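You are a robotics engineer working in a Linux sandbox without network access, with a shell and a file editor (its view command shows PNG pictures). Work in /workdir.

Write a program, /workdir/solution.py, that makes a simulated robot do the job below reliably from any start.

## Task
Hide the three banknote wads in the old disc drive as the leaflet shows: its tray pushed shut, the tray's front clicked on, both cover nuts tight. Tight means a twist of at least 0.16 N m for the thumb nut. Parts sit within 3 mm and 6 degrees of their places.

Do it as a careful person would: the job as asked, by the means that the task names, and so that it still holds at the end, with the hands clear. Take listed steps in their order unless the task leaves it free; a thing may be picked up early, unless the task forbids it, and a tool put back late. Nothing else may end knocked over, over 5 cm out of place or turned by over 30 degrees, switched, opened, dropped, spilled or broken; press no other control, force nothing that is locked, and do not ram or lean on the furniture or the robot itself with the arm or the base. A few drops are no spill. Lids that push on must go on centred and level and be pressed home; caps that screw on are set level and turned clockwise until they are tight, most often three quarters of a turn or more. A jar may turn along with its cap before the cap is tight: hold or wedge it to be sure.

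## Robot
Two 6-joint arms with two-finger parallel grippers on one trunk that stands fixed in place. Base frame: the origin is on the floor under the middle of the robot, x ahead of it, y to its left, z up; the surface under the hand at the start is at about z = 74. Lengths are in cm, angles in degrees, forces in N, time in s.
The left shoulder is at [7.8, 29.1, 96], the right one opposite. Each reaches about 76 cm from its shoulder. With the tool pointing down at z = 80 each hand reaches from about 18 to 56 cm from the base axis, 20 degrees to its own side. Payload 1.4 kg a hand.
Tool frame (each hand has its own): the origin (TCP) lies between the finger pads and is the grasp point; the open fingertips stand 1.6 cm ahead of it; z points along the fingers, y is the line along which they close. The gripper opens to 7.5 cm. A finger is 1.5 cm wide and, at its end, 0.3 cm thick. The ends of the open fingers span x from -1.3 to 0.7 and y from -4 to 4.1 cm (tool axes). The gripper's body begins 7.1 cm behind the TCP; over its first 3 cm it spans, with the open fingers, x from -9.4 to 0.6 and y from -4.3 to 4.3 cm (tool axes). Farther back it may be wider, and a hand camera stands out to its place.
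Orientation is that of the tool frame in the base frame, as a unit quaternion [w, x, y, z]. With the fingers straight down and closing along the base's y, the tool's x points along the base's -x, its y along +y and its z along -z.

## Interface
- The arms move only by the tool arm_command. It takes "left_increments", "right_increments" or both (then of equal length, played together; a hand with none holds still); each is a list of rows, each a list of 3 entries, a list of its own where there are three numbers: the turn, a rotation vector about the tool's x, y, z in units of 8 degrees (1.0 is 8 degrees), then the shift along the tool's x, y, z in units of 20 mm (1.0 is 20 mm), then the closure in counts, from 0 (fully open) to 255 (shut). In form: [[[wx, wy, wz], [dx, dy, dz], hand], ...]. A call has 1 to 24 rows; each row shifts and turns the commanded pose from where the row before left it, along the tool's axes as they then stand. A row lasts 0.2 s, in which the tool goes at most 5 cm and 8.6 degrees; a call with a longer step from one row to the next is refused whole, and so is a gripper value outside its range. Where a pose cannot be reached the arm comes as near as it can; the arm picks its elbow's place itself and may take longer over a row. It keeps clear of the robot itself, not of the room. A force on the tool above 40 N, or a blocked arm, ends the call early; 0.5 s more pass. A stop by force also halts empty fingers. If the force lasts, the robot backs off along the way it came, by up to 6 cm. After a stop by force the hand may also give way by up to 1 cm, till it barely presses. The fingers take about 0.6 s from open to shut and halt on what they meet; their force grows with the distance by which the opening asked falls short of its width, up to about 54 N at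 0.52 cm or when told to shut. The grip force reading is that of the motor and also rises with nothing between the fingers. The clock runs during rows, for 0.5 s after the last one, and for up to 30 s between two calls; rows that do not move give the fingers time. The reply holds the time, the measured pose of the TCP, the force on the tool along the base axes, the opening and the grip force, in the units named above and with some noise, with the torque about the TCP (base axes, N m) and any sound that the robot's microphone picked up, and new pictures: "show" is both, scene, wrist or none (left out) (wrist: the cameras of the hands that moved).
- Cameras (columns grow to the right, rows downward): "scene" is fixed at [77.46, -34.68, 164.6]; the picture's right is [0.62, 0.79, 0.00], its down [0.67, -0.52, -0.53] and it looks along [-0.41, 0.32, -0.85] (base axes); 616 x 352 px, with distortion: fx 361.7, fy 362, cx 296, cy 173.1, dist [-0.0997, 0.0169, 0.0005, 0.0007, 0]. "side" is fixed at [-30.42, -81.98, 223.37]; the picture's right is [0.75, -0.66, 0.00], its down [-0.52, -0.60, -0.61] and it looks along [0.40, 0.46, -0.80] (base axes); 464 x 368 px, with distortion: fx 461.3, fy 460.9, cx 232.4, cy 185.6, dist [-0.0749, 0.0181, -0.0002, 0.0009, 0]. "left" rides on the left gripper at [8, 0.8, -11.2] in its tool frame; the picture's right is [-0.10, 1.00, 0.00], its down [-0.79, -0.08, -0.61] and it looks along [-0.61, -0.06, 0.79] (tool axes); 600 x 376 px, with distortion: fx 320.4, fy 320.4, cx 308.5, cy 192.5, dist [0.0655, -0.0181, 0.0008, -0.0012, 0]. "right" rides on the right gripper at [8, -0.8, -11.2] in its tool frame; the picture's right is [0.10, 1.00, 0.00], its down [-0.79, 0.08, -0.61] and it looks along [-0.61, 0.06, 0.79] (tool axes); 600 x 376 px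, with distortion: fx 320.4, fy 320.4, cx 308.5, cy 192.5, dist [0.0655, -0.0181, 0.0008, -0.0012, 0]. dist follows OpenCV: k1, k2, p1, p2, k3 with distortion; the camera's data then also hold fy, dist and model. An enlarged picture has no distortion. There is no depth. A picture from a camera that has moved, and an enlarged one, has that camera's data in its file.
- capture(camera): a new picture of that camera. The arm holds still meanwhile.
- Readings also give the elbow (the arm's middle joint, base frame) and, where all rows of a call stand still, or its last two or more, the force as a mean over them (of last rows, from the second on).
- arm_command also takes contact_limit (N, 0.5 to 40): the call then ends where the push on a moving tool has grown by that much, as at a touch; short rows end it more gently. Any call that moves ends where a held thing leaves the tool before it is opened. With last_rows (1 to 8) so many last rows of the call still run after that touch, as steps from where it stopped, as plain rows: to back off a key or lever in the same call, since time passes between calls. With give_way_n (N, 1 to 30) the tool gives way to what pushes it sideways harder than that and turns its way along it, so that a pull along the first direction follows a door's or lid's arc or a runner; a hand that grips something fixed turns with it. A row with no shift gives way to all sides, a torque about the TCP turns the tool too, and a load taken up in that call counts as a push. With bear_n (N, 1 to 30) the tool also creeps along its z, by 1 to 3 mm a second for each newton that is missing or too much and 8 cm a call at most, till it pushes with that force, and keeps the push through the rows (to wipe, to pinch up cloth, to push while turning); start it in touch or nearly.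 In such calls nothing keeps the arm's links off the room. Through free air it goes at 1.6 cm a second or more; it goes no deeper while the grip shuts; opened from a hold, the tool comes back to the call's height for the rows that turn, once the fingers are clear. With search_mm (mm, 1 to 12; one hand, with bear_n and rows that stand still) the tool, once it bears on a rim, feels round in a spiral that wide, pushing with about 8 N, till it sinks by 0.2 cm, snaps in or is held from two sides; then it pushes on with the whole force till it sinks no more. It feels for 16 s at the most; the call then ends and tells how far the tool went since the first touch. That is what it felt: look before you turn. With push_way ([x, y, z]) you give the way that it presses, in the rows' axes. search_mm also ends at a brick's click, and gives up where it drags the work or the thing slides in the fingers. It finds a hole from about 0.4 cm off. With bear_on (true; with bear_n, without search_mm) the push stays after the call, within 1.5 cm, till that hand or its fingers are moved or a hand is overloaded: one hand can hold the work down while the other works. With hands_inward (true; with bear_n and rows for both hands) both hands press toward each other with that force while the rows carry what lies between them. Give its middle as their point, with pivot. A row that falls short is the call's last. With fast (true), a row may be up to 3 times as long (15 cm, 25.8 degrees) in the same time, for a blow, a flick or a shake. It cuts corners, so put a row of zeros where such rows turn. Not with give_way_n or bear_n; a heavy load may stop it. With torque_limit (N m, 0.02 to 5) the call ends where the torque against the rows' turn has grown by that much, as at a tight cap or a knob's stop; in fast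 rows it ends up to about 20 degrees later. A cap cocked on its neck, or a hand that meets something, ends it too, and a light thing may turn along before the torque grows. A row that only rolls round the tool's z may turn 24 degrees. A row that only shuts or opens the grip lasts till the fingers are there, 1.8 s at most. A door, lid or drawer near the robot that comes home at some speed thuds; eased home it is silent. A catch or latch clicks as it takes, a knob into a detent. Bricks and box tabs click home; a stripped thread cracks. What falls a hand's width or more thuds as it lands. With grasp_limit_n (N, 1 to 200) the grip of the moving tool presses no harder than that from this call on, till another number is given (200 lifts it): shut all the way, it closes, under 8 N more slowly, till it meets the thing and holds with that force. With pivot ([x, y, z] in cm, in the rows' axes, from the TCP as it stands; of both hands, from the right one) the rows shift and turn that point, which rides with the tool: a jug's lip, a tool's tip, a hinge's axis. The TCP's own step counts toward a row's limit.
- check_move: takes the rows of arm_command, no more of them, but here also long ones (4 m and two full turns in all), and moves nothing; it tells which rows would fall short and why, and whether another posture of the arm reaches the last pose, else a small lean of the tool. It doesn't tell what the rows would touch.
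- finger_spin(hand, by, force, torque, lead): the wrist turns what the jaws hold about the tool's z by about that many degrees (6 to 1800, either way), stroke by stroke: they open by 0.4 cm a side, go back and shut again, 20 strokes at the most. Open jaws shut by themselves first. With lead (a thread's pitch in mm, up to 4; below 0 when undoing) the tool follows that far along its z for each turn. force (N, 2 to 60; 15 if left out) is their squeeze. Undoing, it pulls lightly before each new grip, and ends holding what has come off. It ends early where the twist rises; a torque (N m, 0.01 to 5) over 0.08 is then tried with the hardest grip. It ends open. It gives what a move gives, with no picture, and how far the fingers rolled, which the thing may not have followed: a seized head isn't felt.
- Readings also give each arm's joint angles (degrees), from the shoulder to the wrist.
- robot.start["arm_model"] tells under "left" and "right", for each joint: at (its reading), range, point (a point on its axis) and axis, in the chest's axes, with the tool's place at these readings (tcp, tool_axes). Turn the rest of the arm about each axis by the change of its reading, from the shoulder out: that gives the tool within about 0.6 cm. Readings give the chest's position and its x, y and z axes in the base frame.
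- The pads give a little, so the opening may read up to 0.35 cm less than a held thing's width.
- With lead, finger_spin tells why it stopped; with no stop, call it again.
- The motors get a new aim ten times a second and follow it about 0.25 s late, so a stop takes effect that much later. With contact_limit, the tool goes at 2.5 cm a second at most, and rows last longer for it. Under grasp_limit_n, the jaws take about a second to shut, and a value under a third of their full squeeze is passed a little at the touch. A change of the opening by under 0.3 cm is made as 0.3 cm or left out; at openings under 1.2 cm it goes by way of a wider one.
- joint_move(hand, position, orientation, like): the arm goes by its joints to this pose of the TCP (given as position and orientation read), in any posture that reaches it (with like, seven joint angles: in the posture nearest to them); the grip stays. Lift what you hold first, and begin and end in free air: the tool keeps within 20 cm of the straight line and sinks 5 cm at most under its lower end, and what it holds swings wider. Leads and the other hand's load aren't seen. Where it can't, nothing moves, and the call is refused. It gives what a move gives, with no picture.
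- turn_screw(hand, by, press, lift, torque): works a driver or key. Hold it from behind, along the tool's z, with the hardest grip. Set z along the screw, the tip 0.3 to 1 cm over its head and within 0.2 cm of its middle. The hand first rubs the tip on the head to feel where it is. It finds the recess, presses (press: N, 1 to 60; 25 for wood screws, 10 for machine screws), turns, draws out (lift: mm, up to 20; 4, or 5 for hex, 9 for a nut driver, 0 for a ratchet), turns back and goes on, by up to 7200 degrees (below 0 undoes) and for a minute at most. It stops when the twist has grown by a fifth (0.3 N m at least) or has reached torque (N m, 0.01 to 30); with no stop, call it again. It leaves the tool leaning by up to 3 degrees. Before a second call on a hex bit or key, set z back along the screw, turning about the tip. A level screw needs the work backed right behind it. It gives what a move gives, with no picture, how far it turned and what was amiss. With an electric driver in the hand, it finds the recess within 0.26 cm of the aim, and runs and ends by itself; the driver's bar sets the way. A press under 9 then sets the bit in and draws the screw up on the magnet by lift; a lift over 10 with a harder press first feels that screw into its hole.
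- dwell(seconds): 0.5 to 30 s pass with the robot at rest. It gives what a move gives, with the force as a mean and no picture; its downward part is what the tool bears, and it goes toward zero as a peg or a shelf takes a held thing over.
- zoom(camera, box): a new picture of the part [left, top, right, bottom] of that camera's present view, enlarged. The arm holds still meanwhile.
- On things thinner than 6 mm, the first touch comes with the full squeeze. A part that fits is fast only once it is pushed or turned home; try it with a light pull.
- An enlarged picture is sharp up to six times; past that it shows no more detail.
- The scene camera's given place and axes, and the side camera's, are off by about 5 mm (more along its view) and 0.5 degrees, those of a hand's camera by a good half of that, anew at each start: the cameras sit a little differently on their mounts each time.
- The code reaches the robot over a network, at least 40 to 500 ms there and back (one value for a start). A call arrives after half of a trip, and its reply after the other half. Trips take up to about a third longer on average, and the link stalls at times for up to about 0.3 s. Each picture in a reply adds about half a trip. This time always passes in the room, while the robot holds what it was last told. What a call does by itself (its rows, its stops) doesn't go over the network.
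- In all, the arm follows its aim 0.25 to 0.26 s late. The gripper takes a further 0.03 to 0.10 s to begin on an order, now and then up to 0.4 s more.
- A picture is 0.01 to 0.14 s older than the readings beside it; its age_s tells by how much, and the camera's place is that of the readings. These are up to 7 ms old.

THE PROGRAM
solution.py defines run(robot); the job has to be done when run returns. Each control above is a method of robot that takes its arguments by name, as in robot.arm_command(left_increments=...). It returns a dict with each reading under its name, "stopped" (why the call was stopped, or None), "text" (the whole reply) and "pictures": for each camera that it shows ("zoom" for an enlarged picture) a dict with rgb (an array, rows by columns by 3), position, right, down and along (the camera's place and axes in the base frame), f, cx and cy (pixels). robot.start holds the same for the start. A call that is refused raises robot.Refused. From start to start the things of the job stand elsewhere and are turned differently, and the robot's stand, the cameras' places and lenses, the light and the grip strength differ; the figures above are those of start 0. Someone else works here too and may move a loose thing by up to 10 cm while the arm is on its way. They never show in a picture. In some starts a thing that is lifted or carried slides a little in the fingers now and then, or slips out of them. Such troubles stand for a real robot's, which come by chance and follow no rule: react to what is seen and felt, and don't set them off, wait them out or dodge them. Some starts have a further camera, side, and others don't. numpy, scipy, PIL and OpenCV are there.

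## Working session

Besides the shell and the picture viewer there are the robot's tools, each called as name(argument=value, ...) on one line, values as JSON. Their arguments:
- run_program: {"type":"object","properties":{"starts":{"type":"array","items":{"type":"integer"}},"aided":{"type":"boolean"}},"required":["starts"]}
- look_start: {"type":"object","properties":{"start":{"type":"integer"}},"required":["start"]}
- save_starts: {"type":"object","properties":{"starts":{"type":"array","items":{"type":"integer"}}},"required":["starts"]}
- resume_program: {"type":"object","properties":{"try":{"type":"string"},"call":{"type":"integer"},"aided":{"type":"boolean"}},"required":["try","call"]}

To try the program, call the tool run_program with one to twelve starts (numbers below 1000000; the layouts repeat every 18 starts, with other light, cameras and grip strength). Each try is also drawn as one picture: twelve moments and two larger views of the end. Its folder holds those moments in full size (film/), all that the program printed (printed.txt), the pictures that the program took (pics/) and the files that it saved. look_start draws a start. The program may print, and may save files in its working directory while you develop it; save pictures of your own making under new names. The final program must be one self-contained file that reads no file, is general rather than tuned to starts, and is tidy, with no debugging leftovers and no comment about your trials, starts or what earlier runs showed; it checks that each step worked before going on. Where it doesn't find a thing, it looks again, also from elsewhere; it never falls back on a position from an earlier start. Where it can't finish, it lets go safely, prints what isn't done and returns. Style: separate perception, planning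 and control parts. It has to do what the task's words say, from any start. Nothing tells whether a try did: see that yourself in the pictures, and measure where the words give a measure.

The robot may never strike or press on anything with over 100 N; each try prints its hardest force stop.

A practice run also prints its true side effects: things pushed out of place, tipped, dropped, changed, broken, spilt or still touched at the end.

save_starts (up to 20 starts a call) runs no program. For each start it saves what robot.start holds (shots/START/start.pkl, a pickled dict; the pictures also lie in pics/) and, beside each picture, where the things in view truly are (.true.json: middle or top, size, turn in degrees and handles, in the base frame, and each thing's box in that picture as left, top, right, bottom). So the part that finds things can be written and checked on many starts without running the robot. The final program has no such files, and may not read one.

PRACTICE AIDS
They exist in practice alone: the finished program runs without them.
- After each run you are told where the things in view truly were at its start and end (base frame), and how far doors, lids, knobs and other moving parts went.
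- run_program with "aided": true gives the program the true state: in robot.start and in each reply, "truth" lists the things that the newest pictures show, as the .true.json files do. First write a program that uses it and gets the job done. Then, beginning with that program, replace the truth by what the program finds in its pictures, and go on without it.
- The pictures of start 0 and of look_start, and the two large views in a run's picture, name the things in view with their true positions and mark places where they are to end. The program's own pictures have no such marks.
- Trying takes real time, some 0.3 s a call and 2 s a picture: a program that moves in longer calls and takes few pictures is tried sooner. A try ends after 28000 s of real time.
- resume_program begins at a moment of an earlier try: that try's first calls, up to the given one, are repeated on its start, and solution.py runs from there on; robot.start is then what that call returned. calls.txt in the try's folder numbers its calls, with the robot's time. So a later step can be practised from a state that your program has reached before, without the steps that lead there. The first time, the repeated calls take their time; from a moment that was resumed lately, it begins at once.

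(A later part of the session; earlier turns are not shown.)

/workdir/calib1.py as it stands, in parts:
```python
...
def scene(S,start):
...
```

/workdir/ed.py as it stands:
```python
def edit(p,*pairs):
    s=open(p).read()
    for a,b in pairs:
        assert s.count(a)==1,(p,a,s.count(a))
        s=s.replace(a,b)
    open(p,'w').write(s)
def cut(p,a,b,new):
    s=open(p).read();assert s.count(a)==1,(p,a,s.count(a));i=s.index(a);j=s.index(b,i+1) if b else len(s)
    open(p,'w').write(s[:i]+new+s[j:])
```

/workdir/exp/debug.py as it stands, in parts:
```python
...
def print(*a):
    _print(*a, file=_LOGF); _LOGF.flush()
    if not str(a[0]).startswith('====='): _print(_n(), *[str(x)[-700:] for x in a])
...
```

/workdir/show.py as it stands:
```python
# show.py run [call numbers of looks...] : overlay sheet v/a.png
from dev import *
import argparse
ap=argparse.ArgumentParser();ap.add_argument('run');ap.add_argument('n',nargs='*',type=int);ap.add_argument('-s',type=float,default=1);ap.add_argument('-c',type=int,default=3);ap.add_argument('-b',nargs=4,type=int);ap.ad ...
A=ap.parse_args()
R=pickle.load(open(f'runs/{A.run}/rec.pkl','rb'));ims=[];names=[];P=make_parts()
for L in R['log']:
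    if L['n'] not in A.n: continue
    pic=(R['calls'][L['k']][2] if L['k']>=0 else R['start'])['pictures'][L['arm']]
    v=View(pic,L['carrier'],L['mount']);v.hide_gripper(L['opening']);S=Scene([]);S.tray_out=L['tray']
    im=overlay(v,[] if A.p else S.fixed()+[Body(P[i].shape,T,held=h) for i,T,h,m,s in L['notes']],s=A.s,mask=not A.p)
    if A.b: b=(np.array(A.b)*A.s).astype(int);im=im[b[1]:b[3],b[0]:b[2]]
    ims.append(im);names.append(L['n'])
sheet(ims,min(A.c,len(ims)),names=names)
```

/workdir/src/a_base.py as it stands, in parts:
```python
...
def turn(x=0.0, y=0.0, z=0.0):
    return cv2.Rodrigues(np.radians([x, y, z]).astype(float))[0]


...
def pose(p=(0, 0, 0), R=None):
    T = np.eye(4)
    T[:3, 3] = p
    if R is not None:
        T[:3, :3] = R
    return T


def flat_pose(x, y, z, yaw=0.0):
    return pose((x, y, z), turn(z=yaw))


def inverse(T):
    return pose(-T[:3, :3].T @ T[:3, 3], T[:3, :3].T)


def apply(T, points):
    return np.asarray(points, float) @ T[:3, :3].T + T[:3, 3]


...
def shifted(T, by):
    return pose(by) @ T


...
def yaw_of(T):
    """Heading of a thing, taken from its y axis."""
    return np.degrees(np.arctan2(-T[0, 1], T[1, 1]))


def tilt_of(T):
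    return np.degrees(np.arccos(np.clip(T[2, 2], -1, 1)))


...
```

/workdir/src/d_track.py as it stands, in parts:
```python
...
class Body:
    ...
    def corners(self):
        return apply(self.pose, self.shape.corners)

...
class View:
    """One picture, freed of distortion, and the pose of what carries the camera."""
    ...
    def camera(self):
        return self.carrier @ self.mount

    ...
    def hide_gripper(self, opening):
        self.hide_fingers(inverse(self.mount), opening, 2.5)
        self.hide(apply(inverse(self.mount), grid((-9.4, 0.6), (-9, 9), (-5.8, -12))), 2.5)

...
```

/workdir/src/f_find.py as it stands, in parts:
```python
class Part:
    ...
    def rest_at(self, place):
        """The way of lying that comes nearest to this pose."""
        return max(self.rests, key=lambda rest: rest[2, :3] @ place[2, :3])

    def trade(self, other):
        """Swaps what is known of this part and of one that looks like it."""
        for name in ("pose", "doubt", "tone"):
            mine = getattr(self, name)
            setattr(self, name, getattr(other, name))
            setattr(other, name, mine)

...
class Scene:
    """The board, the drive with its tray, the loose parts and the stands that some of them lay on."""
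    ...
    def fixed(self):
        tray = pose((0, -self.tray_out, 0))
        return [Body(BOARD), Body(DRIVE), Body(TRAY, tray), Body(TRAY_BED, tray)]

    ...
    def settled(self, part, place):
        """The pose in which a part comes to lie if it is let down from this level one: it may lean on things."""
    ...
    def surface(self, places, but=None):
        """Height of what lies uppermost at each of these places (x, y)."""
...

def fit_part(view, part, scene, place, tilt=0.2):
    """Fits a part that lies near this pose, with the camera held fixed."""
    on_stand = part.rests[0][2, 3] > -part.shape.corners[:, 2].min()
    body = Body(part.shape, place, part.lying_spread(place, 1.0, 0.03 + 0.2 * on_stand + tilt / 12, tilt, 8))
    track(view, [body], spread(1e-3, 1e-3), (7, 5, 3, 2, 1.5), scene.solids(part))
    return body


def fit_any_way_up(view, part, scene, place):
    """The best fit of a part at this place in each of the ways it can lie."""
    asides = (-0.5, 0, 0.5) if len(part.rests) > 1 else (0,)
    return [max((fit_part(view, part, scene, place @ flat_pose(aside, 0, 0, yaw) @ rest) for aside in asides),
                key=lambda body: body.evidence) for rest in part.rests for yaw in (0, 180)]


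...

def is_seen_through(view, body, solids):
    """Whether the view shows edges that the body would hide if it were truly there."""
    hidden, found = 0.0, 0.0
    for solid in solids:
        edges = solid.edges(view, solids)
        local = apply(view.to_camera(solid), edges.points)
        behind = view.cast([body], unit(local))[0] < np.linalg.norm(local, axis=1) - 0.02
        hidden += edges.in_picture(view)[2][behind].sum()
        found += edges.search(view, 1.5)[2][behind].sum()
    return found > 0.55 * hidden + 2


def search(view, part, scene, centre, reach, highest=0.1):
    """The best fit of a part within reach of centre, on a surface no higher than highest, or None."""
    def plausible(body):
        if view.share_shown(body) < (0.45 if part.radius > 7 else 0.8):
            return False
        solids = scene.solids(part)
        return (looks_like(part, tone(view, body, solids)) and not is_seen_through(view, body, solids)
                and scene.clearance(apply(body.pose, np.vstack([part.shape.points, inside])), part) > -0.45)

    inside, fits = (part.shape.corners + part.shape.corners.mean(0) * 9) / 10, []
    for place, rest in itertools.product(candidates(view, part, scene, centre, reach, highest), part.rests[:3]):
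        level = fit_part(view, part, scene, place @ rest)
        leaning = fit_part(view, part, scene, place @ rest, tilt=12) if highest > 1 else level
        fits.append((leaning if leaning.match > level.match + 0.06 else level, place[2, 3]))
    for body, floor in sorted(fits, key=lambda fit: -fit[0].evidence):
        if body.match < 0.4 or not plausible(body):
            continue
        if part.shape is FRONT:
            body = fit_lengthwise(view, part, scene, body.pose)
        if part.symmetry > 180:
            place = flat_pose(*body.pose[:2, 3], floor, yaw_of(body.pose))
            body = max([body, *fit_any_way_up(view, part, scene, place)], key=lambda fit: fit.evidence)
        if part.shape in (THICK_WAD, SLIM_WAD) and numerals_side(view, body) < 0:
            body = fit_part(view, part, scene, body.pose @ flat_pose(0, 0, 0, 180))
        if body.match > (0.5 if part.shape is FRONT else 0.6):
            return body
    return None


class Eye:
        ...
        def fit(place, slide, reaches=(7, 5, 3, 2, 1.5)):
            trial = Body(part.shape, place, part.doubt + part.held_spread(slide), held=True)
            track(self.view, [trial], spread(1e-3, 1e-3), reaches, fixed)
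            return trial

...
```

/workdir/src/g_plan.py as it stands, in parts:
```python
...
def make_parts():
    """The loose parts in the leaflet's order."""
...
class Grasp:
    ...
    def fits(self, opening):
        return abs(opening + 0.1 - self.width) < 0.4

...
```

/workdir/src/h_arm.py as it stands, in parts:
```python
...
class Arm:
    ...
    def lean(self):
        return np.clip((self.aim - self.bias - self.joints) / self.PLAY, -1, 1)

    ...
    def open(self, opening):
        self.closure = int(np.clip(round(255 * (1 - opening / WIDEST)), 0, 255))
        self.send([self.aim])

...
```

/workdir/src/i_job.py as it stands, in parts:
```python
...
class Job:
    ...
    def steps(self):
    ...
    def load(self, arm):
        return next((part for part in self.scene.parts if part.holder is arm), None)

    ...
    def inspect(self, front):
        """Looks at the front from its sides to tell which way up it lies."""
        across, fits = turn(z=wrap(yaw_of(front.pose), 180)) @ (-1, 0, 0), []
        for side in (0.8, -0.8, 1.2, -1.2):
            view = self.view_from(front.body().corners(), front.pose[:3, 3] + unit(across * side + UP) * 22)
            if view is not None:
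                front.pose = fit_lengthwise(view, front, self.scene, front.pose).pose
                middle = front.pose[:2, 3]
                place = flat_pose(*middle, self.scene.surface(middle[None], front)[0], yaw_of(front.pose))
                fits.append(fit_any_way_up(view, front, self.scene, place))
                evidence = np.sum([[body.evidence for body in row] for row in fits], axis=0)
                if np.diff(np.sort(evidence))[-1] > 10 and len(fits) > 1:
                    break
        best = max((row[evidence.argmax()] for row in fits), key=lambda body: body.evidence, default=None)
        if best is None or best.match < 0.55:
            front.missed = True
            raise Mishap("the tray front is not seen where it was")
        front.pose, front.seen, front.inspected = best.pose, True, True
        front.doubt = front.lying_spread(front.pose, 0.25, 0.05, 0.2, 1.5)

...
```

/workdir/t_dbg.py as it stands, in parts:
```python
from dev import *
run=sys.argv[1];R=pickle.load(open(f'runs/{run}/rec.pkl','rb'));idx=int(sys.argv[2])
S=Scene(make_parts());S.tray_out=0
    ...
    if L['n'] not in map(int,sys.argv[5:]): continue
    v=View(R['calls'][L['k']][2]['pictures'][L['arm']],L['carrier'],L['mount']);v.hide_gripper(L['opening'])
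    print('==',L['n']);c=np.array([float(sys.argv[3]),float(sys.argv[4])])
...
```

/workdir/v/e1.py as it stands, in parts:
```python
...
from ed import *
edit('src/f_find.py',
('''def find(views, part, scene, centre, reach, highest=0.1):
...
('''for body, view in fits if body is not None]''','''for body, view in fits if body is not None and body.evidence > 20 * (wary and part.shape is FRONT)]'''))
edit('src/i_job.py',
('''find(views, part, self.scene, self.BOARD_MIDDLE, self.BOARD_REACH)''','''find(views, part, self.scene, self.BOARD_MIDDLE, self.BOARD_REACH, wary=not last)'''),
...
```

```bash
cd /workdir && grep -l TRUTH runs/*/log.txt; sed -n 548,566p runs/032_start42/log.txt | cut -c1-200; sed -n 262,326p runs/032_start44/log.txt | cut -c1-220; python3 show.py 032_start42 672 674 -p -c 2; cp v/a.png v/b.png; python3 show.py 032_start45 422 424 -p -c 2; python3 -c "
from PIL import Image
a,b=Image.open('v/b.png'),Image.open('v/a.png');c=Image.new('RGB',(max(a.width,b.width),a.height+b.height));c.paste(a,(0,0));c.paste(b,(0,a.height));c.save('v/a.png')"
```

```text
runs/032_start42/log.txt
runs/032_start43/log.txt
runs/032_start44/log.txt
runs/032_start45/log.txt
 664    insert cover [0.00 0.12 3.00 y-0.0 t0.0] 0.17
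 664      line_up cover [0.00 0.12 3.00 y-0.0 t0.0] [[-6.   0.   3.2] [ 0.   0.   3. ] [ 0.   0.   1.5]]
 665        DROP cover [-2.89 5.09 6.39 y-0.2 t1.2]
Starting over: test drop
 667  regroup 
 670    look left 0.42 [-0.06  0.07  0.02  0.16  0.1  -0.02] card:0.01/7 wad:0.20/82 front:0.76/46
===== 7 cover on call 670 cpu 180
 670  seat cover
 670    fetch cover
 670      recover cover
 670        view_from [[-10.11 -13.2    0.  ] [-10.11  12.8    0.  ] [ -1.44 -13.2    0.  ] [ -1.44  12.8    0.  ]] [-15.43  -0.2   24.14] None
 674          look left FAILED 0.28 [0. 0. 0. 0. 0. 0.] 
 674        TRUTH drive cover [-2.9  5.2  5.1] yaw 0.0 tilt 4
Starting over: the drive is not seen where it should be
 674  regroup 
 676    look left FAILED 0.28 [0. 0. 0. 0. 0. 0.] 
 676    get_bearings 
 679      look left FAILED 0.33 [0. 0. 0. 0. 0. 0.] 
 680      look right FAILED 0.40 [0. 0. 0. 0. 0. 0.] 
 330        look right 0.78 [ 0.04 -0.05  0.1   0.02 -0.11  0.05] card:0.70/46 wad*:0.77/74[0.06 -2.95 6.58 y0.7 t0.4] cover:0.82/26
 333        settle [0.04 -3.12 6.78 y0.2 t174.9] 0.15 4.12 3 -> None (3) [ 0.04  0.03  0.07 -0.03 -0.37  0.06]
 334        look right 0.77 [-0.11 -0.01 -0.07 -0.09  0.21  0.08] card:0.74/46 wad*:0.78/74[0.07 -3.10 5.25 y0.0 t0.1] cover:0.77/22
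 336        settle [0.05 -3.12 5.38 y0.2 t175.0] 0.15 4.12 3 -> None (2) [-0.06 -0.06  0.21  0.03  0.   -0.05]
 337        look right 0.76 [ 0.09 -0.01  0.05  0.04 -0.19 -0.04] card:0.74/44 wad*:0.74/74[0.11 -3.07 3.49 y-0.0 t0.0] cover:0.53/12
 341        settle [0.05 -3.12 5.38 y0.2 t175.0] 0.06 4.12 -> None (4) [ 0.02 -0.02 -0.09  0.04 -0.13 -0.27]
 342        look right 0.76 [ 0.   -0.01  0.   -0.01 -0.02 -0.  ] card:0.75/44 wad*:0.75/74[0.06 -3.12 3.77 y0.1 t0.1] cover:0.65/18
 352      lower [0.05 -3.12 4.68 y0.2 t174.9] 4.12 -> 0.03 (10) [-0.02 -0.11 -0.03  0.17 -0.27 -0.09]
 352    insert  -> True (24) 
 352    release slim wad
 356    look right 0.79 [ 0.02 -0.05 -0.01 -0.06 -0.03 -0.09] card:0.72/46 wad:0.93/102[-0.02 -3.10 3.02 y-0.2 t0.4] cover:0.82/25
===== 6 tray front clicked on call 356 cpu 86
 356  click_on tray front
 356    set_on_pins tray front
 356      fetch tray front
 356        is_upright tray front
 356          inspect tray front
 356            view_from .. [-27.92   0.01  17.97]
 360              look left 0.79 [ 0.07  0.2  -0.2   0.27  0.03  0.24] card:0.46/15 wad:0.90/49[-0.00 -3.09 3.00 y-0.2 t0.1] front:0.90/123 cover:0.94/41 nut:0.77/27 nut:0.77/23
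 360            view_from  -> View (4) 
 360            view_from .. [-0.47 -0.04 17.97]
 365              look right 0.79 [ 0.08 -0.16 -0.09 -0.29 -0.14 -0.11] card:0.53/4 front:0.70/82 cover:0.69/10 nut:0.61/6
 365            view_from  -> View (5) 
 365        is_upright  -> True (9) 
 365        transfer tray front -> (<right p0 h-90 w1.21> [-5.00 -21.00 0.76 y-0.0 t0.0] False) (0) 
 365        pick tray front <right p0 h-90 w1.21>
 367          look right 0.73 [-0.05 -0.12 -0.04 -0.25  0.02  0.12] card:0.89/25 wad:0.83/38 front:0.55/73[-14.18 -0.05 0.77 y179.8 t0.0]
 369          look right 0.55 [-0.03 -0.06 -0.02 -0.12  0.03  0.05] card:0.79/10 wad:0.83/24 front:0.00/80[-14.18 -0.05 0.77 y179.8 t0.0]
 369          find (View) tray front Scene [-14.18  -0.05] 12 5.50 -> False (0) ('[-14.18 -0.05 0.77 y179.8 t0.0]', array([ 0.05, -0.35], dtype=float32))
 369        pick  -> False (4) 
 369        recover tray front
 369          view_from [[-18.52 -13.05   0.  ] [-18.52  12.95   0.  ] [ -9.85 -13.05   0.  ] [ -9.85  12.95   0.  ]] [-23.84  -0.05  24.14] None
 372            look right 0.76 [-0.05 -0.06 -0.04 -0.13  0.11  0.05] card:0.61/23 wad:0.95/46 cover:0.90/44 nut:0.74/26 nut:0.79/28
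 372          view_from  -> View (3) 
 372          find (View) tray front Scene (-14.18 -0.05) (14 21) 5.50 -> True (0) ('[-9.71 -7.98 0.76 y179.6 t0.0]', array([ 0.05, -0.35], dtype=float32))
 372          TRUTH tray front [-9.7 -7.9  0.8] yaw 270.0 tilt 0
 372        is_upright tray front
 372          inspect tray front
 372            view_from .. [-23.45  -7.89  17.94]
 374              look right 0.71 [ 0.01  0.    0.02  0.03 -0.08 -0.02] card:0.49/18 wad:0.82/20 front:0.71/122[-9.69 -7.94 0.77 y179.6 t0.0] nut:0.74/31 nut:0.79/30
 374            view_from  -> View (2) 
 374            view_from .. [ 4.05 -8.04 17.95]
 377              look right 0.81 [ 0.1  -0.1  -0.01 -0.02 -0.2  -0.15] card:0.86/26 wad:0.93/64 front:0.80/54[-9.69 -7.95 0.77 y179.6 t0.0] cover:0.81/11 nut:0.83/27 nut:0.80/8
 377            view_from  -> View (3) 
 377        is_upright  -> True (5) 
 377        transfer tray front -> (<right p0 h90 w1.21> [0.00 -10.66 3.44 y-90.0 t0.0] True) (0) 
 377        pick tray front <right p0 h90 w1.21>
 381          look right 0.73 [-0.11 -0.09  0.01 -0.11  0.08 -0.07] wad:0.94/54 front:0.58/70[-9.64 -7.97 0.77 y179.8 t0.0] nut:0.69/20 nut:0.77/20
 384          look right 0.74 [ 0.04 -0.15 -0.   -0.11 -0.05 -0.25] wad:0.88/43 front:0.60/76[-9.65 -7.97 0.77 y179.7 t0.1] nut:0.70/8
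 386          settle [-9.65 -7.97 4.11 y-90.3 t179.9] 0.15 -> None (1) [ 0.04 -0.06  0.01 -0.06  0.23 -0.05]
 388          look right 0.73 [-0.15  0.01 -0.05  0.01  0.24  0.16] wad:0.79/37 front:0.60/76[-9.64 -7.97 0.78 y179.6 t0.1] nut:0.58/5
 389          settle [-9.64 -7.97 2.31 y-90.4 t179.9] 0.09 2.00 -> None (1) [-0.02 -0.05 -0.   -0.09 -0.01 -0.23]
 390          shut 25 -> None (1) (1.13, 22.5)
 392          look right 0.82 [ 0.1  -0.01  0.04  0.05 -0.17 -0.08] wad:0.88/49 front*:0.58/52[-9.28 -7.94 3.47 y179.1 t1.2] nut:0.73/23
 392        pick  -> True (15) 
 392      fetch  -> [0.00 -10.66 3.44 y-90.0 t0.0] (36) 
 392      insert tray front [0.00 -10.66 3.79 y-90.0 t0.0] 0.15
 392        line_up tray front [0.00 -10.66 3.79 y-90.0 t0.0] [[ 0.   -0.4   2.3 ] [ 0.   -0.25  0.8 ] [ 0.    0.    0.75]]
 393          DROP tray front [-1.17 -10.13 7.58 y-101.6 t0.1]
Starting over: test drop
 395  regroup 
 398    look right 0.78 [ 0.03 -0.05  0.03  0.04 -0.06 -0.09] card:0.71/16 wad:0.77/102 cover:0.09/1
===== 6 tray front clicked on call 398 cpu 99
 398  click_on tray front
 398    set_on_pins tray front
```

View /workdir/v/a.png

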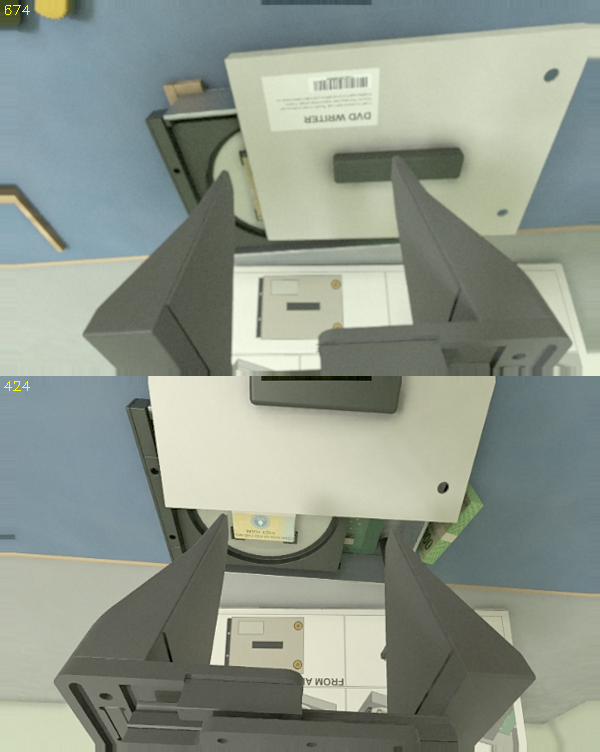

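```bash
cd /workdir && cat > t_drops.py <<'E'
# t_drops.py [-k name] runs... : reruns the search on the views of each recover block that has a TRUTH line
from dev import *
import re
args=sys.argv[1:];key=''
if args[0]=='-k': key=args[1];args=args[2:]
for run in args:
    R=pickle.load(open(f'runs/{run}/rec.pkl','rb'));lines=open(f'runs/{run}/log.txt').read().split('\n');step=0;blocks=[];cur=None;seen=set()
    for l in lines:
        if l.startswith('====='): step=int(l.split()[1])
        m=re.match(r'\s*(\d+)\s+recover (.*)',l)
        if m: cur=dict(step=step,looks=[],truth=[],eyes=[]);blocks.append(cur);open_=True;continue
        if cur is None: continue
        m=re.match(r'\s*(\d+)\s+TRUTH (.*)',l)
        if m: cur['truth'].append(m.group(2));open_=False;continue
        m=re.match(r'\s*(\d+)\s+look ',l)
        if m and open_: cur['looks'].append(int(m.group(1)))
        m=re.match(r'\s*(\d+)\s+view_from \[\[\s*(\S+)\s+(\S+)\s.*\[\s*(\S+)\s+(\S+)\s+0\.\s*\]\]',l)
        if m and open_: cur['eyes'].append(((float(m.group(2))+float(m.group(4)))/2,(float(m.group(3))+float(m.group(5)))/2))
    for b in blocks:
        idx={1:0,2:1,3:2,5:3,6:4,7:5,8:6,9:7}.get(b['step'])
        if idx is None or not b['truth'] or (idx,tuple(b['truth'])) in seen: continue
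        seen.add((idx,tuple(b['truth'])))
        S=Scene(make_parts());part=S.parts[idx]
        if key not in part.name: continue
        print(run,part.name,'TRUTH',' | '.join(t[t.index('['):] for t in b['truth']))
        for L in R['log']:
            for i,T,h,m,s in L['notes']:
                if i!=idx and m>.45 and s>5: S.parts[i].pose=L['carrier']@T if h else T
            if L['n'] not in b['looks'][:3]: continue
            v=View(R['calls'][L['k']][2]['pictures'][L['arm']],L['carrier'],L['mount']);v.hide_gripper(L['opening']);S.tray_out=L['tray']
            t=time.time();c=np.array(b['eyes'][min(len(b['eyes'])-1,b['looks'].index(L['n']))]);f=search(v,part,S,c,(14,21),5.5)
            mid=None if f is None else f.corners().mean(0)
            print('   ',L['n'],None if f is None else (mid,round(yaw_of(f.pose)),round(tilt_of(f.pose)),round(f.match,2),round(f.evidence,1)),'%ds'%(time.time()-t),flush=True)
E
export OMP_NUM_THREADS=1; (timeout 570 python3 t_drops.py 032_start42 032_start43 > v/g1.txt 2>&1 & timeout 570 python3 t_drops.py 032_start44 032_start45 > v/g2.txt 2>&1; wait); cat v/g1.txt v/g2.txt | cut -c1-250 | tee v/drops_before.txt
```

```text
032_start42 thick wad TRUTH [-9.2 27.5  0.5] yaw 77.0 tilt 0 | [ 0.  -4.4  0.8] yaw 0.0 tilt 0
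    71 (array([-9.2 , 27.54,  0.54]), 77, 0, np.float64(0.85), np.float64(36.2)) 1s
032_start42 circuit card TRUTH [  3.5 -10.1   4.6] yaw 0.0 tilt 5
    149 (array([  3.67, -10.15,   4.49]), 0, 4, np.float64(0.78), np.float64(65.1)) 1s
032_start42 slim wad TRUTH [ -1.9 -21.5   0.3] yaw -1.0 tilt 0
    256 (array([ -2.03, -21.62,   0.46]), -1, 0, np.float64(0.84), np.float64(33.7)) 1s
032_start42 tray front TRUTH [-13.7  -1.2   0.6] yaw -46.0 tilt 90
    326 None 3s
    328 None 3s
    330 (array([-13.72,  -1.26,   0.6 ]), 32, 90, np.float64(0.54), np.float64(6.4)) 4s
032_start42 tray front TRUTH [-13.3  -3.3   0.6] yaw -68.0 tilt 90
    414 (array([-13.53,  -3.42,   1.1 ]), 36, 92, np.float64(0.66), np.float64(18.3)) 4s
    416 (array([-13.32,  -3.41,   0.6 ]), -145, 90, np.float64(0.61), np.float64(12.6)) 5s
    418 (array([-13.42,  -3.21,   0.6 ]), 35, 90, np.float64(0.55), np.float64(6.6)) 5s
032_start42 cover TRUTH [-2.9  5.2  5.1] yaw 0.0 tilt 4
    674 None 1s
032_start42 thumb nut TRUTH [-14.4 -15.3   0.7] yaw -56.0 tilt 0 | [-14.  -19.5   0.7] yaw 0.0 tilt 0
    761 (array([-14.36, -15.44,   0.73]), 0, 0, np.float64(0.81), np.float64(8.9)) 0s
032_start42 thumb nut TRUTH [-2.6 -6.7  4.2] yaw 100.0 tilt 90 | [-14.  -19.5   0.7] yaw 0.0 tilt 0
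    784 None 0s
032_start43 thick wad TRUTH [-12.7  30.5   0.5] yaw 0.0 tilt 0 | [-8.9 18.1  0.5] yaw 2.0 tilt 0
    27 None 1s
    29 None 1s
    31 (array([-9.  , 17.93,  0.92]), 0, 4, np.float64(0.9), np.float64(34.5)) 1s
032_start43 thick wad TRUTH [-1.4 16.6  1.9] yaw 0.0 tilt 0 | [ 0.1 -4.4  0.8] yaw 0.0 tilt 0
    96 (array([-1.4 , 16.62,  1.93]), 0, 0, np.float64(0.62), np.float64(17.9)) 1s
032_start43 slim wad TRUTH [ -3.5 -24.7   0.3] yaw 3.0 tilt 0
    243 (array([ -3.59, -24.75,   0.44]), 3, 0, np.float64(0.91), np.float64(37.0)) 1s
032_start43 tray front TRUTH [-15.9   1.5   0.6] yaw 136.0 tilt 90
    306 (array([-15.94,   1.57,   0.61]), 133, 90, np.float64(0.8), np.float64(26.9)) 4s
032_start43 tray front TRUTH [-10.5  11.5   0.6] yaw 207.0 tilt 90
    353 (array([-13.31,  10.34,   0.6 ]), -67, 90, np.float64(0.8), np.float64(14.9)) 4s
    355 (array([-10.58,  11.48,   0.6 ]), -68, 90, np.float64(0.68), np.float64(15.0)) 4s
    357 (array([-10.54,  11.42,   0.6 ]), -68, 90, np.float64(0.73), np.float64(21.0)) 4s
032_start43 cover TRUTH [ 1.7 25.2  1.3] yaw 0.0 tilt 0
    470 (array([ 1.72, 25.27,  1.31]), 0, 0, np.float64(0.97), np.float64(59.9)) 1s
032_start43 thumb nut TRUTH [-5.2  8.7  5.7] yaw -77.0 tilt 0 | [ -7.9 -20.    0.7] yaw 173.0 tilt 180
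    587 (array([ -8.  , -20.09,   0.73]), 0, 0, np.float64(0.68), np.float64(6.3)) 0s
032_start43 thumb nut TRUTH [-5.2  8.7  5.7] yaw -77.0 tilt 0 | [ -7.6 -19.9   0.7] yaw 173.0 tilt 180
    608 (array([ -7.75, -20.05,   0.73]), 0, 0, np.float64(0.82), np.float64(8.9)) 0s
032_start43 thumb nut TRUTH [-5.2  8.7  5.7] yaw -77.0 tilt 0 | [ -5.9 -17.3   0.7] yaw 176.0 tilt 180
    626 (array([ -5.96, -17.33,   0.46]), 0, 4, np.float64(0.83), np.float64(9.8)) 0s
032_start44 thick wad TRUTH [-11.6  30.5   0.5] yaw -4.0 tilt 0 | [-12.6  21.8   0.5] yaw 0.0 tilt 0
    26 (array([-12.67,  21.84,   0.53]), 0, 0, np.float64(0.97), np.float64(51.4)) 1s
032_start44 thick wad TRUTH [-1.5  4.5  1.5] yaw 168.0 tilt 169 | [ 0.  -4.3  0.8] yaw 0.0 tilt 0
    82 None 1s
    84 None 1s
    86 (array([-1.11,  4.6 ,  0.92]), 167, 10, np.float64(0.81), np.float64(18.5)) 1s
032_start44 circuit card TRUTH [  5.2 -20.8   4.4] yaw 1.0 tilt 5
    203 (array([  5.26, -20.85,   4.22]), 1, 5, np.float64(0.81), np.float64(71.7)) 0s
032_start44 slim wad TRUTH [ -4.6 -25.8   0.3] yaw 0.0 tilt 0
    315 None 1s
    317 (array([ -4.8 , -25.73,   0.66]), 0, 0, np.float64(0.93), np.float64(29.6)) 1s
032_start44 tray front TRUTH [-9.7 -7.9  0.8] yaw 270.0 tilt 0
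    372 (array([-9.71, -7.98,  0.76]), 180, 0, np.float64(0.84), np.float64(34.9)) 4s
032_start44 tray front TRUTH [ -0.4 -13.7   2.9] yaw 180.0 tilt 98
    401 (array([  0.33, -13.34,   0.6 ]), -161, 90, np.float64(0.63), np.float64(12.4)) 3s
    403 None 3s
    405 None 4s
032_start44 cover TRUTH [-5.6 21.6  1.3] yaw 0.0 tilt 0
    925 None 1s
    927 (array([-5.54, 21.66,  1.29]), 0, 0, np.float64(0.97), np.float64(74.4)) 1s
032_start44 thumb nut TRUTH [-9.7 -9.1  0.7] yaw 34.0 tilt 0 | [-14.  -19.5   0.7] yaw 0.0 tilt 0
    1032 (array([-9.75, -9.11,  0.73]), 0, 0, np.float64(0.69), np.float64(3.7)) 0s
032_start44 thumb nut TRUTH [-6.5 -0.4  5.1] yaw 80.0 tilt 0 | [-14.  -19.5   0.7] yaw 0.0 tilt 0
    1053 (array([-6.56, -0.44,  5.09]), 0, 0, np.float64(0.81), np.float64(10.0)) 0s
032_start44 thumb nut TRUTH [-5.3  8.7  5.7] yaw 122.0 tilt 0 | [ 3.7 -5.7  5.1] yaw 216.0 tilt 180
    1132 None 0s
    1134 (array([ 3.6 , -5.63,  5.1 ]), 0, 0, np.float64(0.74), np.float64(5.2)) 0s
032_start44 thumb nut TRUTH [-5.3  8.7  5.7] yaw 122.0 tilt 0 | [ 5.4 -0.3  5.1] yaw 227.0 tilt 180
    1159 (array([ 5.29, -0.39,  5.  ]), 0, 6, np.float64(0.8), np.float64(9.5)) 0s
032_start45 thick wad TRUTH [-12.7  30.5   0.5] yaw 0.0 tilt 0 | [-10.3  19.5   0.5] yaw 1.0 tilt 0
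    28 (array([-10.33,  19.54,   0.54]), 1, 0, np.float64(0.87), np.float64(43.4)) 1s
032_start45 thick wad TRUTH [-0.1 11.8  2.5] yaw 85.0 tilt 90 | [-0.1 -4.4  0.8] yaw 0.0 tilt 0
    118 None 0s
    120 None 1s
    123 None 1s
032_start45 circuit card TRUTH [  3.8 -11.8   4.5] yaw 0.0 tilt 4
    161 (array([  3.88, -11.81,   4.49]), 0, 4, np.float64(0.87), np.float64(78.8)) 1s
032_start45 slim wad TRUTH [ 2.5 -5.8  3.8] yaw -10.0 tilt 7
    263 (array([ 2.52, -5.91,  3.76]), -10, 6, np.float64(0.93), np.float64(47.2)) 1s
032_start45 cover TRUTH [-9.1  0.5  3.8] yaw 2.0 tilt 20
    424 None 1s
```

```bash
cd /workdir && python3 - <<'E'
from ed import *
edit('src/f_find.py',
("""def fit_any_way_up(""",'''def let_down(view, part, scene, place):
    """Where a part comes to lie that shows in the view as it would at this level pose."""
    eye = view.camera[:3, 3]
    for _ in range(2):
        rise = scene.settled(part, place)[2, 3] - place[2, 3]
        place = shifted(place, (eye - place[:3, 3]) * rise / (eye[2] - place[2, 3]))
    return scene.settled(part, place)


def fit_any_way_up('''),
("fit_part(view, part, scene, place @ rest, tilt=12) if","fit_part(view, part, scene, let_down(view, part, scene, place @ rest), 12) if"))
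E
cat t_dbg.py; export OMP_NUM_THREADS=1; python3 t_drops.py -k cover 032_start42 032_start45;  python3 t_drops.py -k front 032_start44; python3 show.py 032_start44 401 403 405 407 -p -c 2
```

```text
from dev import *
run=sys.argv[1];R=pickle.load(open(f'runs/{run}/rec.pkl','rb'));idx=int(sys.argv[2])
S=Scene(make_parts());S.tray_out=0
ck=R['check'][max(R['check'])]
for p,s in zip(S.parts,ck['parts']): vars(p).update(s)
part=S.parts[idx]
f=lambda T:f'[{T[0,3]:.2f} {T[1,3]:.2f} {T[2,3]:.2f} y{yaw_of(T):.1f} t{tilt_of(T):.1f}]'
ims=[]
for L in R['log']:
    if L['n'] not in map(int,sys.argv[5:]): continue
    v=View(R['calls'][L['k']][2]['pictures'][L['arm']],L['carrier'],L['mount']);v.hide_gripper(L['opening'])
    print('==',L['n']);c=np.array([float(sys.argv[3]),float(sys.argv[4])])
    inside=(part.shape.corners+part.shape.corners.mean(0)*9)/10;best=None
    for place,rest in itertools.product(candidates(v,part,S,c,(14,21),5.5),part.rests[:3]):
        for tilt in (0.2,12):
            b=fit_part(v,part,S,place@rest,tilt);sol=S.solids(part)
            print(f(place@rest),f(b.pose),'m%.2f ev%.0f'%(b.match,b.evidence),'shown %.2f'%v.share_shown(b),tone(v,b,sol),is_seen_through(v,b,sol),'%.2f'%S.clearance(apply(b.pose,np.vstack([part.shape.points,inside])),part))
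    T=flat_pose(-0.5,-12.7,0,-96)
    for b in fit_any_way_up(v,part,S,T)+fit_any_way_up(v,part,S,T@flat_pose(0,0,0,6)): print('  true?',f(b.pose),'m%.2f ev%.0f'%(b.match,b.evidence),tone(v,b,S.solids(part)))
    b=max(fit_any_way_up(v,part,S,T),key=lambda b:b.evidence)
    ims.append(overlay(v,[b],S.solids(part),s=2)[:400,300:1000])
sheet(ims,2)
032_start42 cover TRUTH [-2.9  5.2  5.1] yaw 0.0 tilt 4
    674 (array([-2.93,  5.21,  5.13]), 0, 4, np.float64(0.88), np.float64(65.1)) 1s
032_start45 cover TRUTH [-9.1  0.5  3.8] yaw 2.0 tilt 20
    424 None 1s
032_start44 tray front TRUTH [-9.7 -7.9  0.8] yaw 270.0 tilt 0
    372 (array([-9.71, -7.98,  0.76]), 180, 0, np.float64(0.83), np.float64(34.3)) 3s
032_start44 tray front TRUTH [ -0.4 -13.7   2.9] yaw 180.0 tilt 98
    401 None 3s
    403 (array([  0.32, -13.34,   0.6 ]), 19, 90, np.float64(0.71), np.float64(11.4)) 4s
    405 None 3s
```

View /workdir/v/a.png

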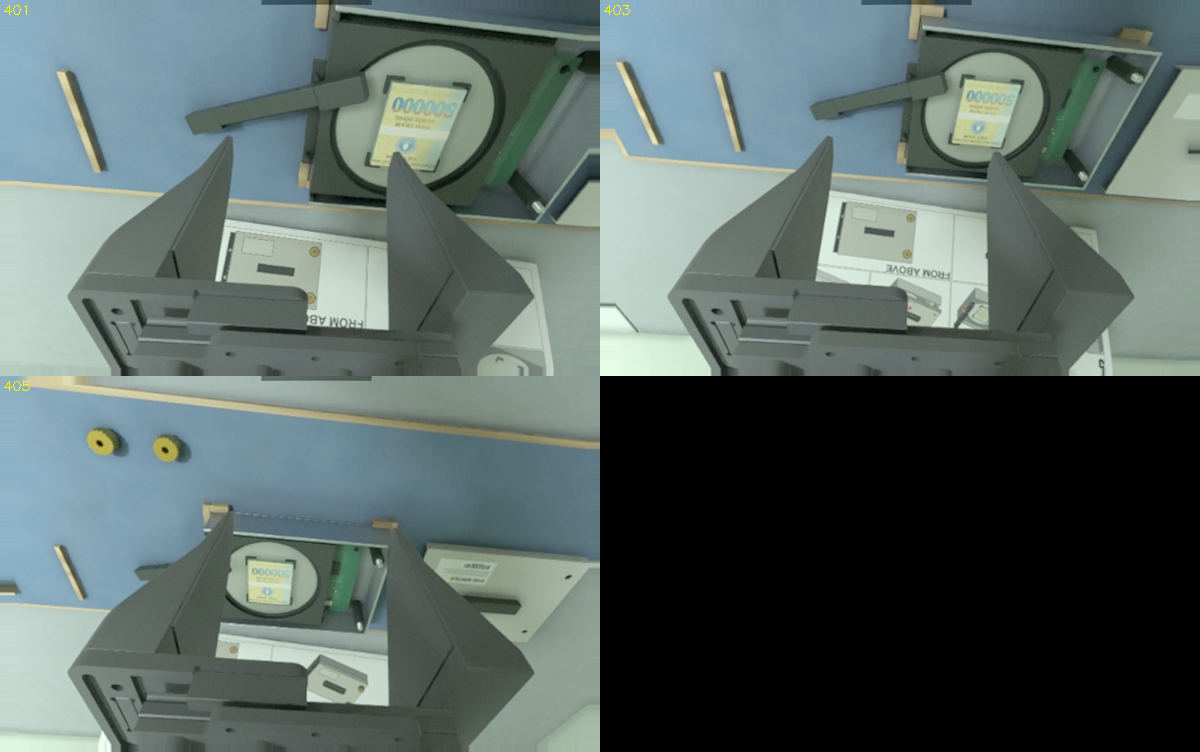

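```bash
cd /workdir && python3 - <<'E'
from ed import *
cut('src/f_find.py','def let_down(','def is_seen_through(','''def let_down(view, part, scene, place):
    """Where a part comes to lie that shows in the view as it would at this level pose."""
    eye, sights = view.camera[:3, 3], apply(place, part.shape.corners) - view.camera[:3, 3]
    for _ in range(3):
        corners = apply(scene.settled(part, place), part.shape.corners)
        seen = eye + sights * (corners[:, 2:] - eye[2]) / sights[:, 2:]
        before, after = ((points - points.mean(0)) @ (1, 1j, 0) for points in (corners, seen))
        place = pose(seen.mean(0), turn(z=np.angle(np.vdot(before, after), deg=True))) @ shifted(place, -corners.mean(0))
    return scene.settled(part, place)


def fit_any_way_up(view, part, scene, place):
    """The best fit of a part near this pose in each of the ways it can lie."""
    asides, floor = (-0.5, 0, 0.5) if len(part.rests) > 1 else (0,), place @ inverse(part.rest_at(place))
    return [max((fit_part(view, part, scene, floor @ flat_pose(aside, 0, 0, yaw) @ rest) for aside in asides),
                key=lambda body: body.evidence) for rest in part.rests for yaw in (0, 180)]


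def fit_lengthwise(view, part, scene, place):
    """The best fit of a long part that may lie some way off this pose along its length."""
    level = part.levelled(place)
    return max((fit_part(view, part, scene, scene.settled(part, level @ pose((0, along, 0)))) for along in steps(7, 1)),
               key=lambda body: body.evidence)


''')
edit('src/f_find.py',
('''def fit_part(view, part, scene, place, tilt=0.2):
    """Fits a part that lies near this pose, with the camera held fixed."""
''','''def fit_part(view, part, scene, place, tilt=0.2):
    """Fits a part that lies near this pose, with the camera held fixed."""
    tilt += min(8.0, tilt_of(place @ inverse(part.rest_at(place))))
'''),
('''    def trade(self, other):''','''    def levelled(self, place):
        """This pose without its lean."""
        rest = self.rest_at(place)
        return flat_pose(*place[:3, 3], yaw_of(place @ inverse(rest))) @ pose(R=rest[:3, :3])

    def trade(self, other):'''),
("""        fits.append((leaning if leaning.match > level.match + 0.06 else level, place[2, 3]))
    for body, floor in sorted(fits, key=lambda fit: -fit[0].evidence):
""","""        fits.append(leaning if leaning.match > level.match + 0.06 else level)
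    for body in sorted(fits, key=lambda fit: -fit.evidence):
"""),
("""            place = flat_pose(*body.pose[:2, 3], floor, yaw_of(body.pose))
            body = max([body, *fit_any_way_up(view, part, scene, place)], key=lambda fit: fit.evidence)
""","""            body = max([body, *fit_any_way_up(view, part, scene, body.pose)], key=lambda fit: fit.evidence)
"""))
edit('src/i_job.py',
("""                middle = front.pose[:2, 3]
                place = flat_pose(*middle, self.scene.surface(middle[None], front)[0], yaw_of(front.pose))
                fits.append(fit_any_way_up(view, front, self.scene, place))
""","""                fits.append(fit_any_way_up(view, front, self.scene, front.pose))
"""))
E
export OMP_NUM_THREADS=1; python3 t_drops.py -k cover 032_start42 032_start45;  python3 t_drops.py -k front 032_start44 032_start42 032_start43
```

```text
032_start42 cover TRUTH [-2.9  5.2  5.1] yaw 0.0 tilt 4
    674 (array([-2.93,  5.21,  5.13]), 0, 4, np.float64(0.88), np.float64(65.2)) 1s
032_start45 cover TRUTH [-9.1  0.5  3.8] yaw 2.0 tilt 20
    424 None 1s
032_start44 tray front TRUTH [-9.7 -7.9  0.8] yaw 270.0 tilt 0
    372 (array([-9.71, -7.01,  0.76]), 180, 0, np.float64(0.68), np.float64(21.3)) 3s
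032_start44 tray front TRUTH [ -0.4 -13.7   2.9] yaw 180.0 tilt 98
    401 (array([ -0.42, -13.76,   3.06]), -154, 87, np.float64(0.69), np.float64(21.4)) 3s
    403 (array([ -0.43, -13.77,   3.03]), -154, 89, np.float64(0.7), np.float64(16.6)) 4s
    405 None 3s
032_start42 tray front TRUTH [-13.7  -1.2   0.6] yaw -46.0 tilt 90
    326 None 3s
    328 None 3s
    330 (array([-13.73,  -1.26,   0.63]), 32, 91, np.float64(0.56), np.float64(7.7)) 4s
032_start42 tray front TRUTH [-13.3  -3.3   0.6] yaw -68.0 tilt 90
    414 (array([-13.4 ,  -3.33,   0.7 ]), 35, 91, np.float64(0.6), np.float64(13.3)) 4s
    416 (array([-13.35,  -3.4 ,   0.63]), -145, 91, np.float64(0.6), np.float64(11.9)) 4s
    418 (array([-13.43,  -3.22,   0.61]), 35, 89, np.float64(0.56), np.float64(7.2)) 4s
032_start43 tray front TRUTH [-15.9   1.5   0.6] yaw 136.0 tilt 90
    306 (array([-15.94,   1.57,   0.61]), 133, 90, np.float64(0.8), np.float64(26.9)) 4s
032_start43 tray front TRUTH [-10.5  11.5   0.6] yaw 207.0 tilt 90
    353 (array([-13.34,  10.33,   0.64]), -67, 89, np.float64(0.79), np.float64(14.4)) 3s
    355 (array([-10.58,  11.48,   0.6 ]), -68, 90, np.float64(0.68), np.float64(15.0)) 4s
    357 (array([-10.53,  11.41,   0.62]), 112, 88, np.float64(0.8), np.float64(21.7)) 4s
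```

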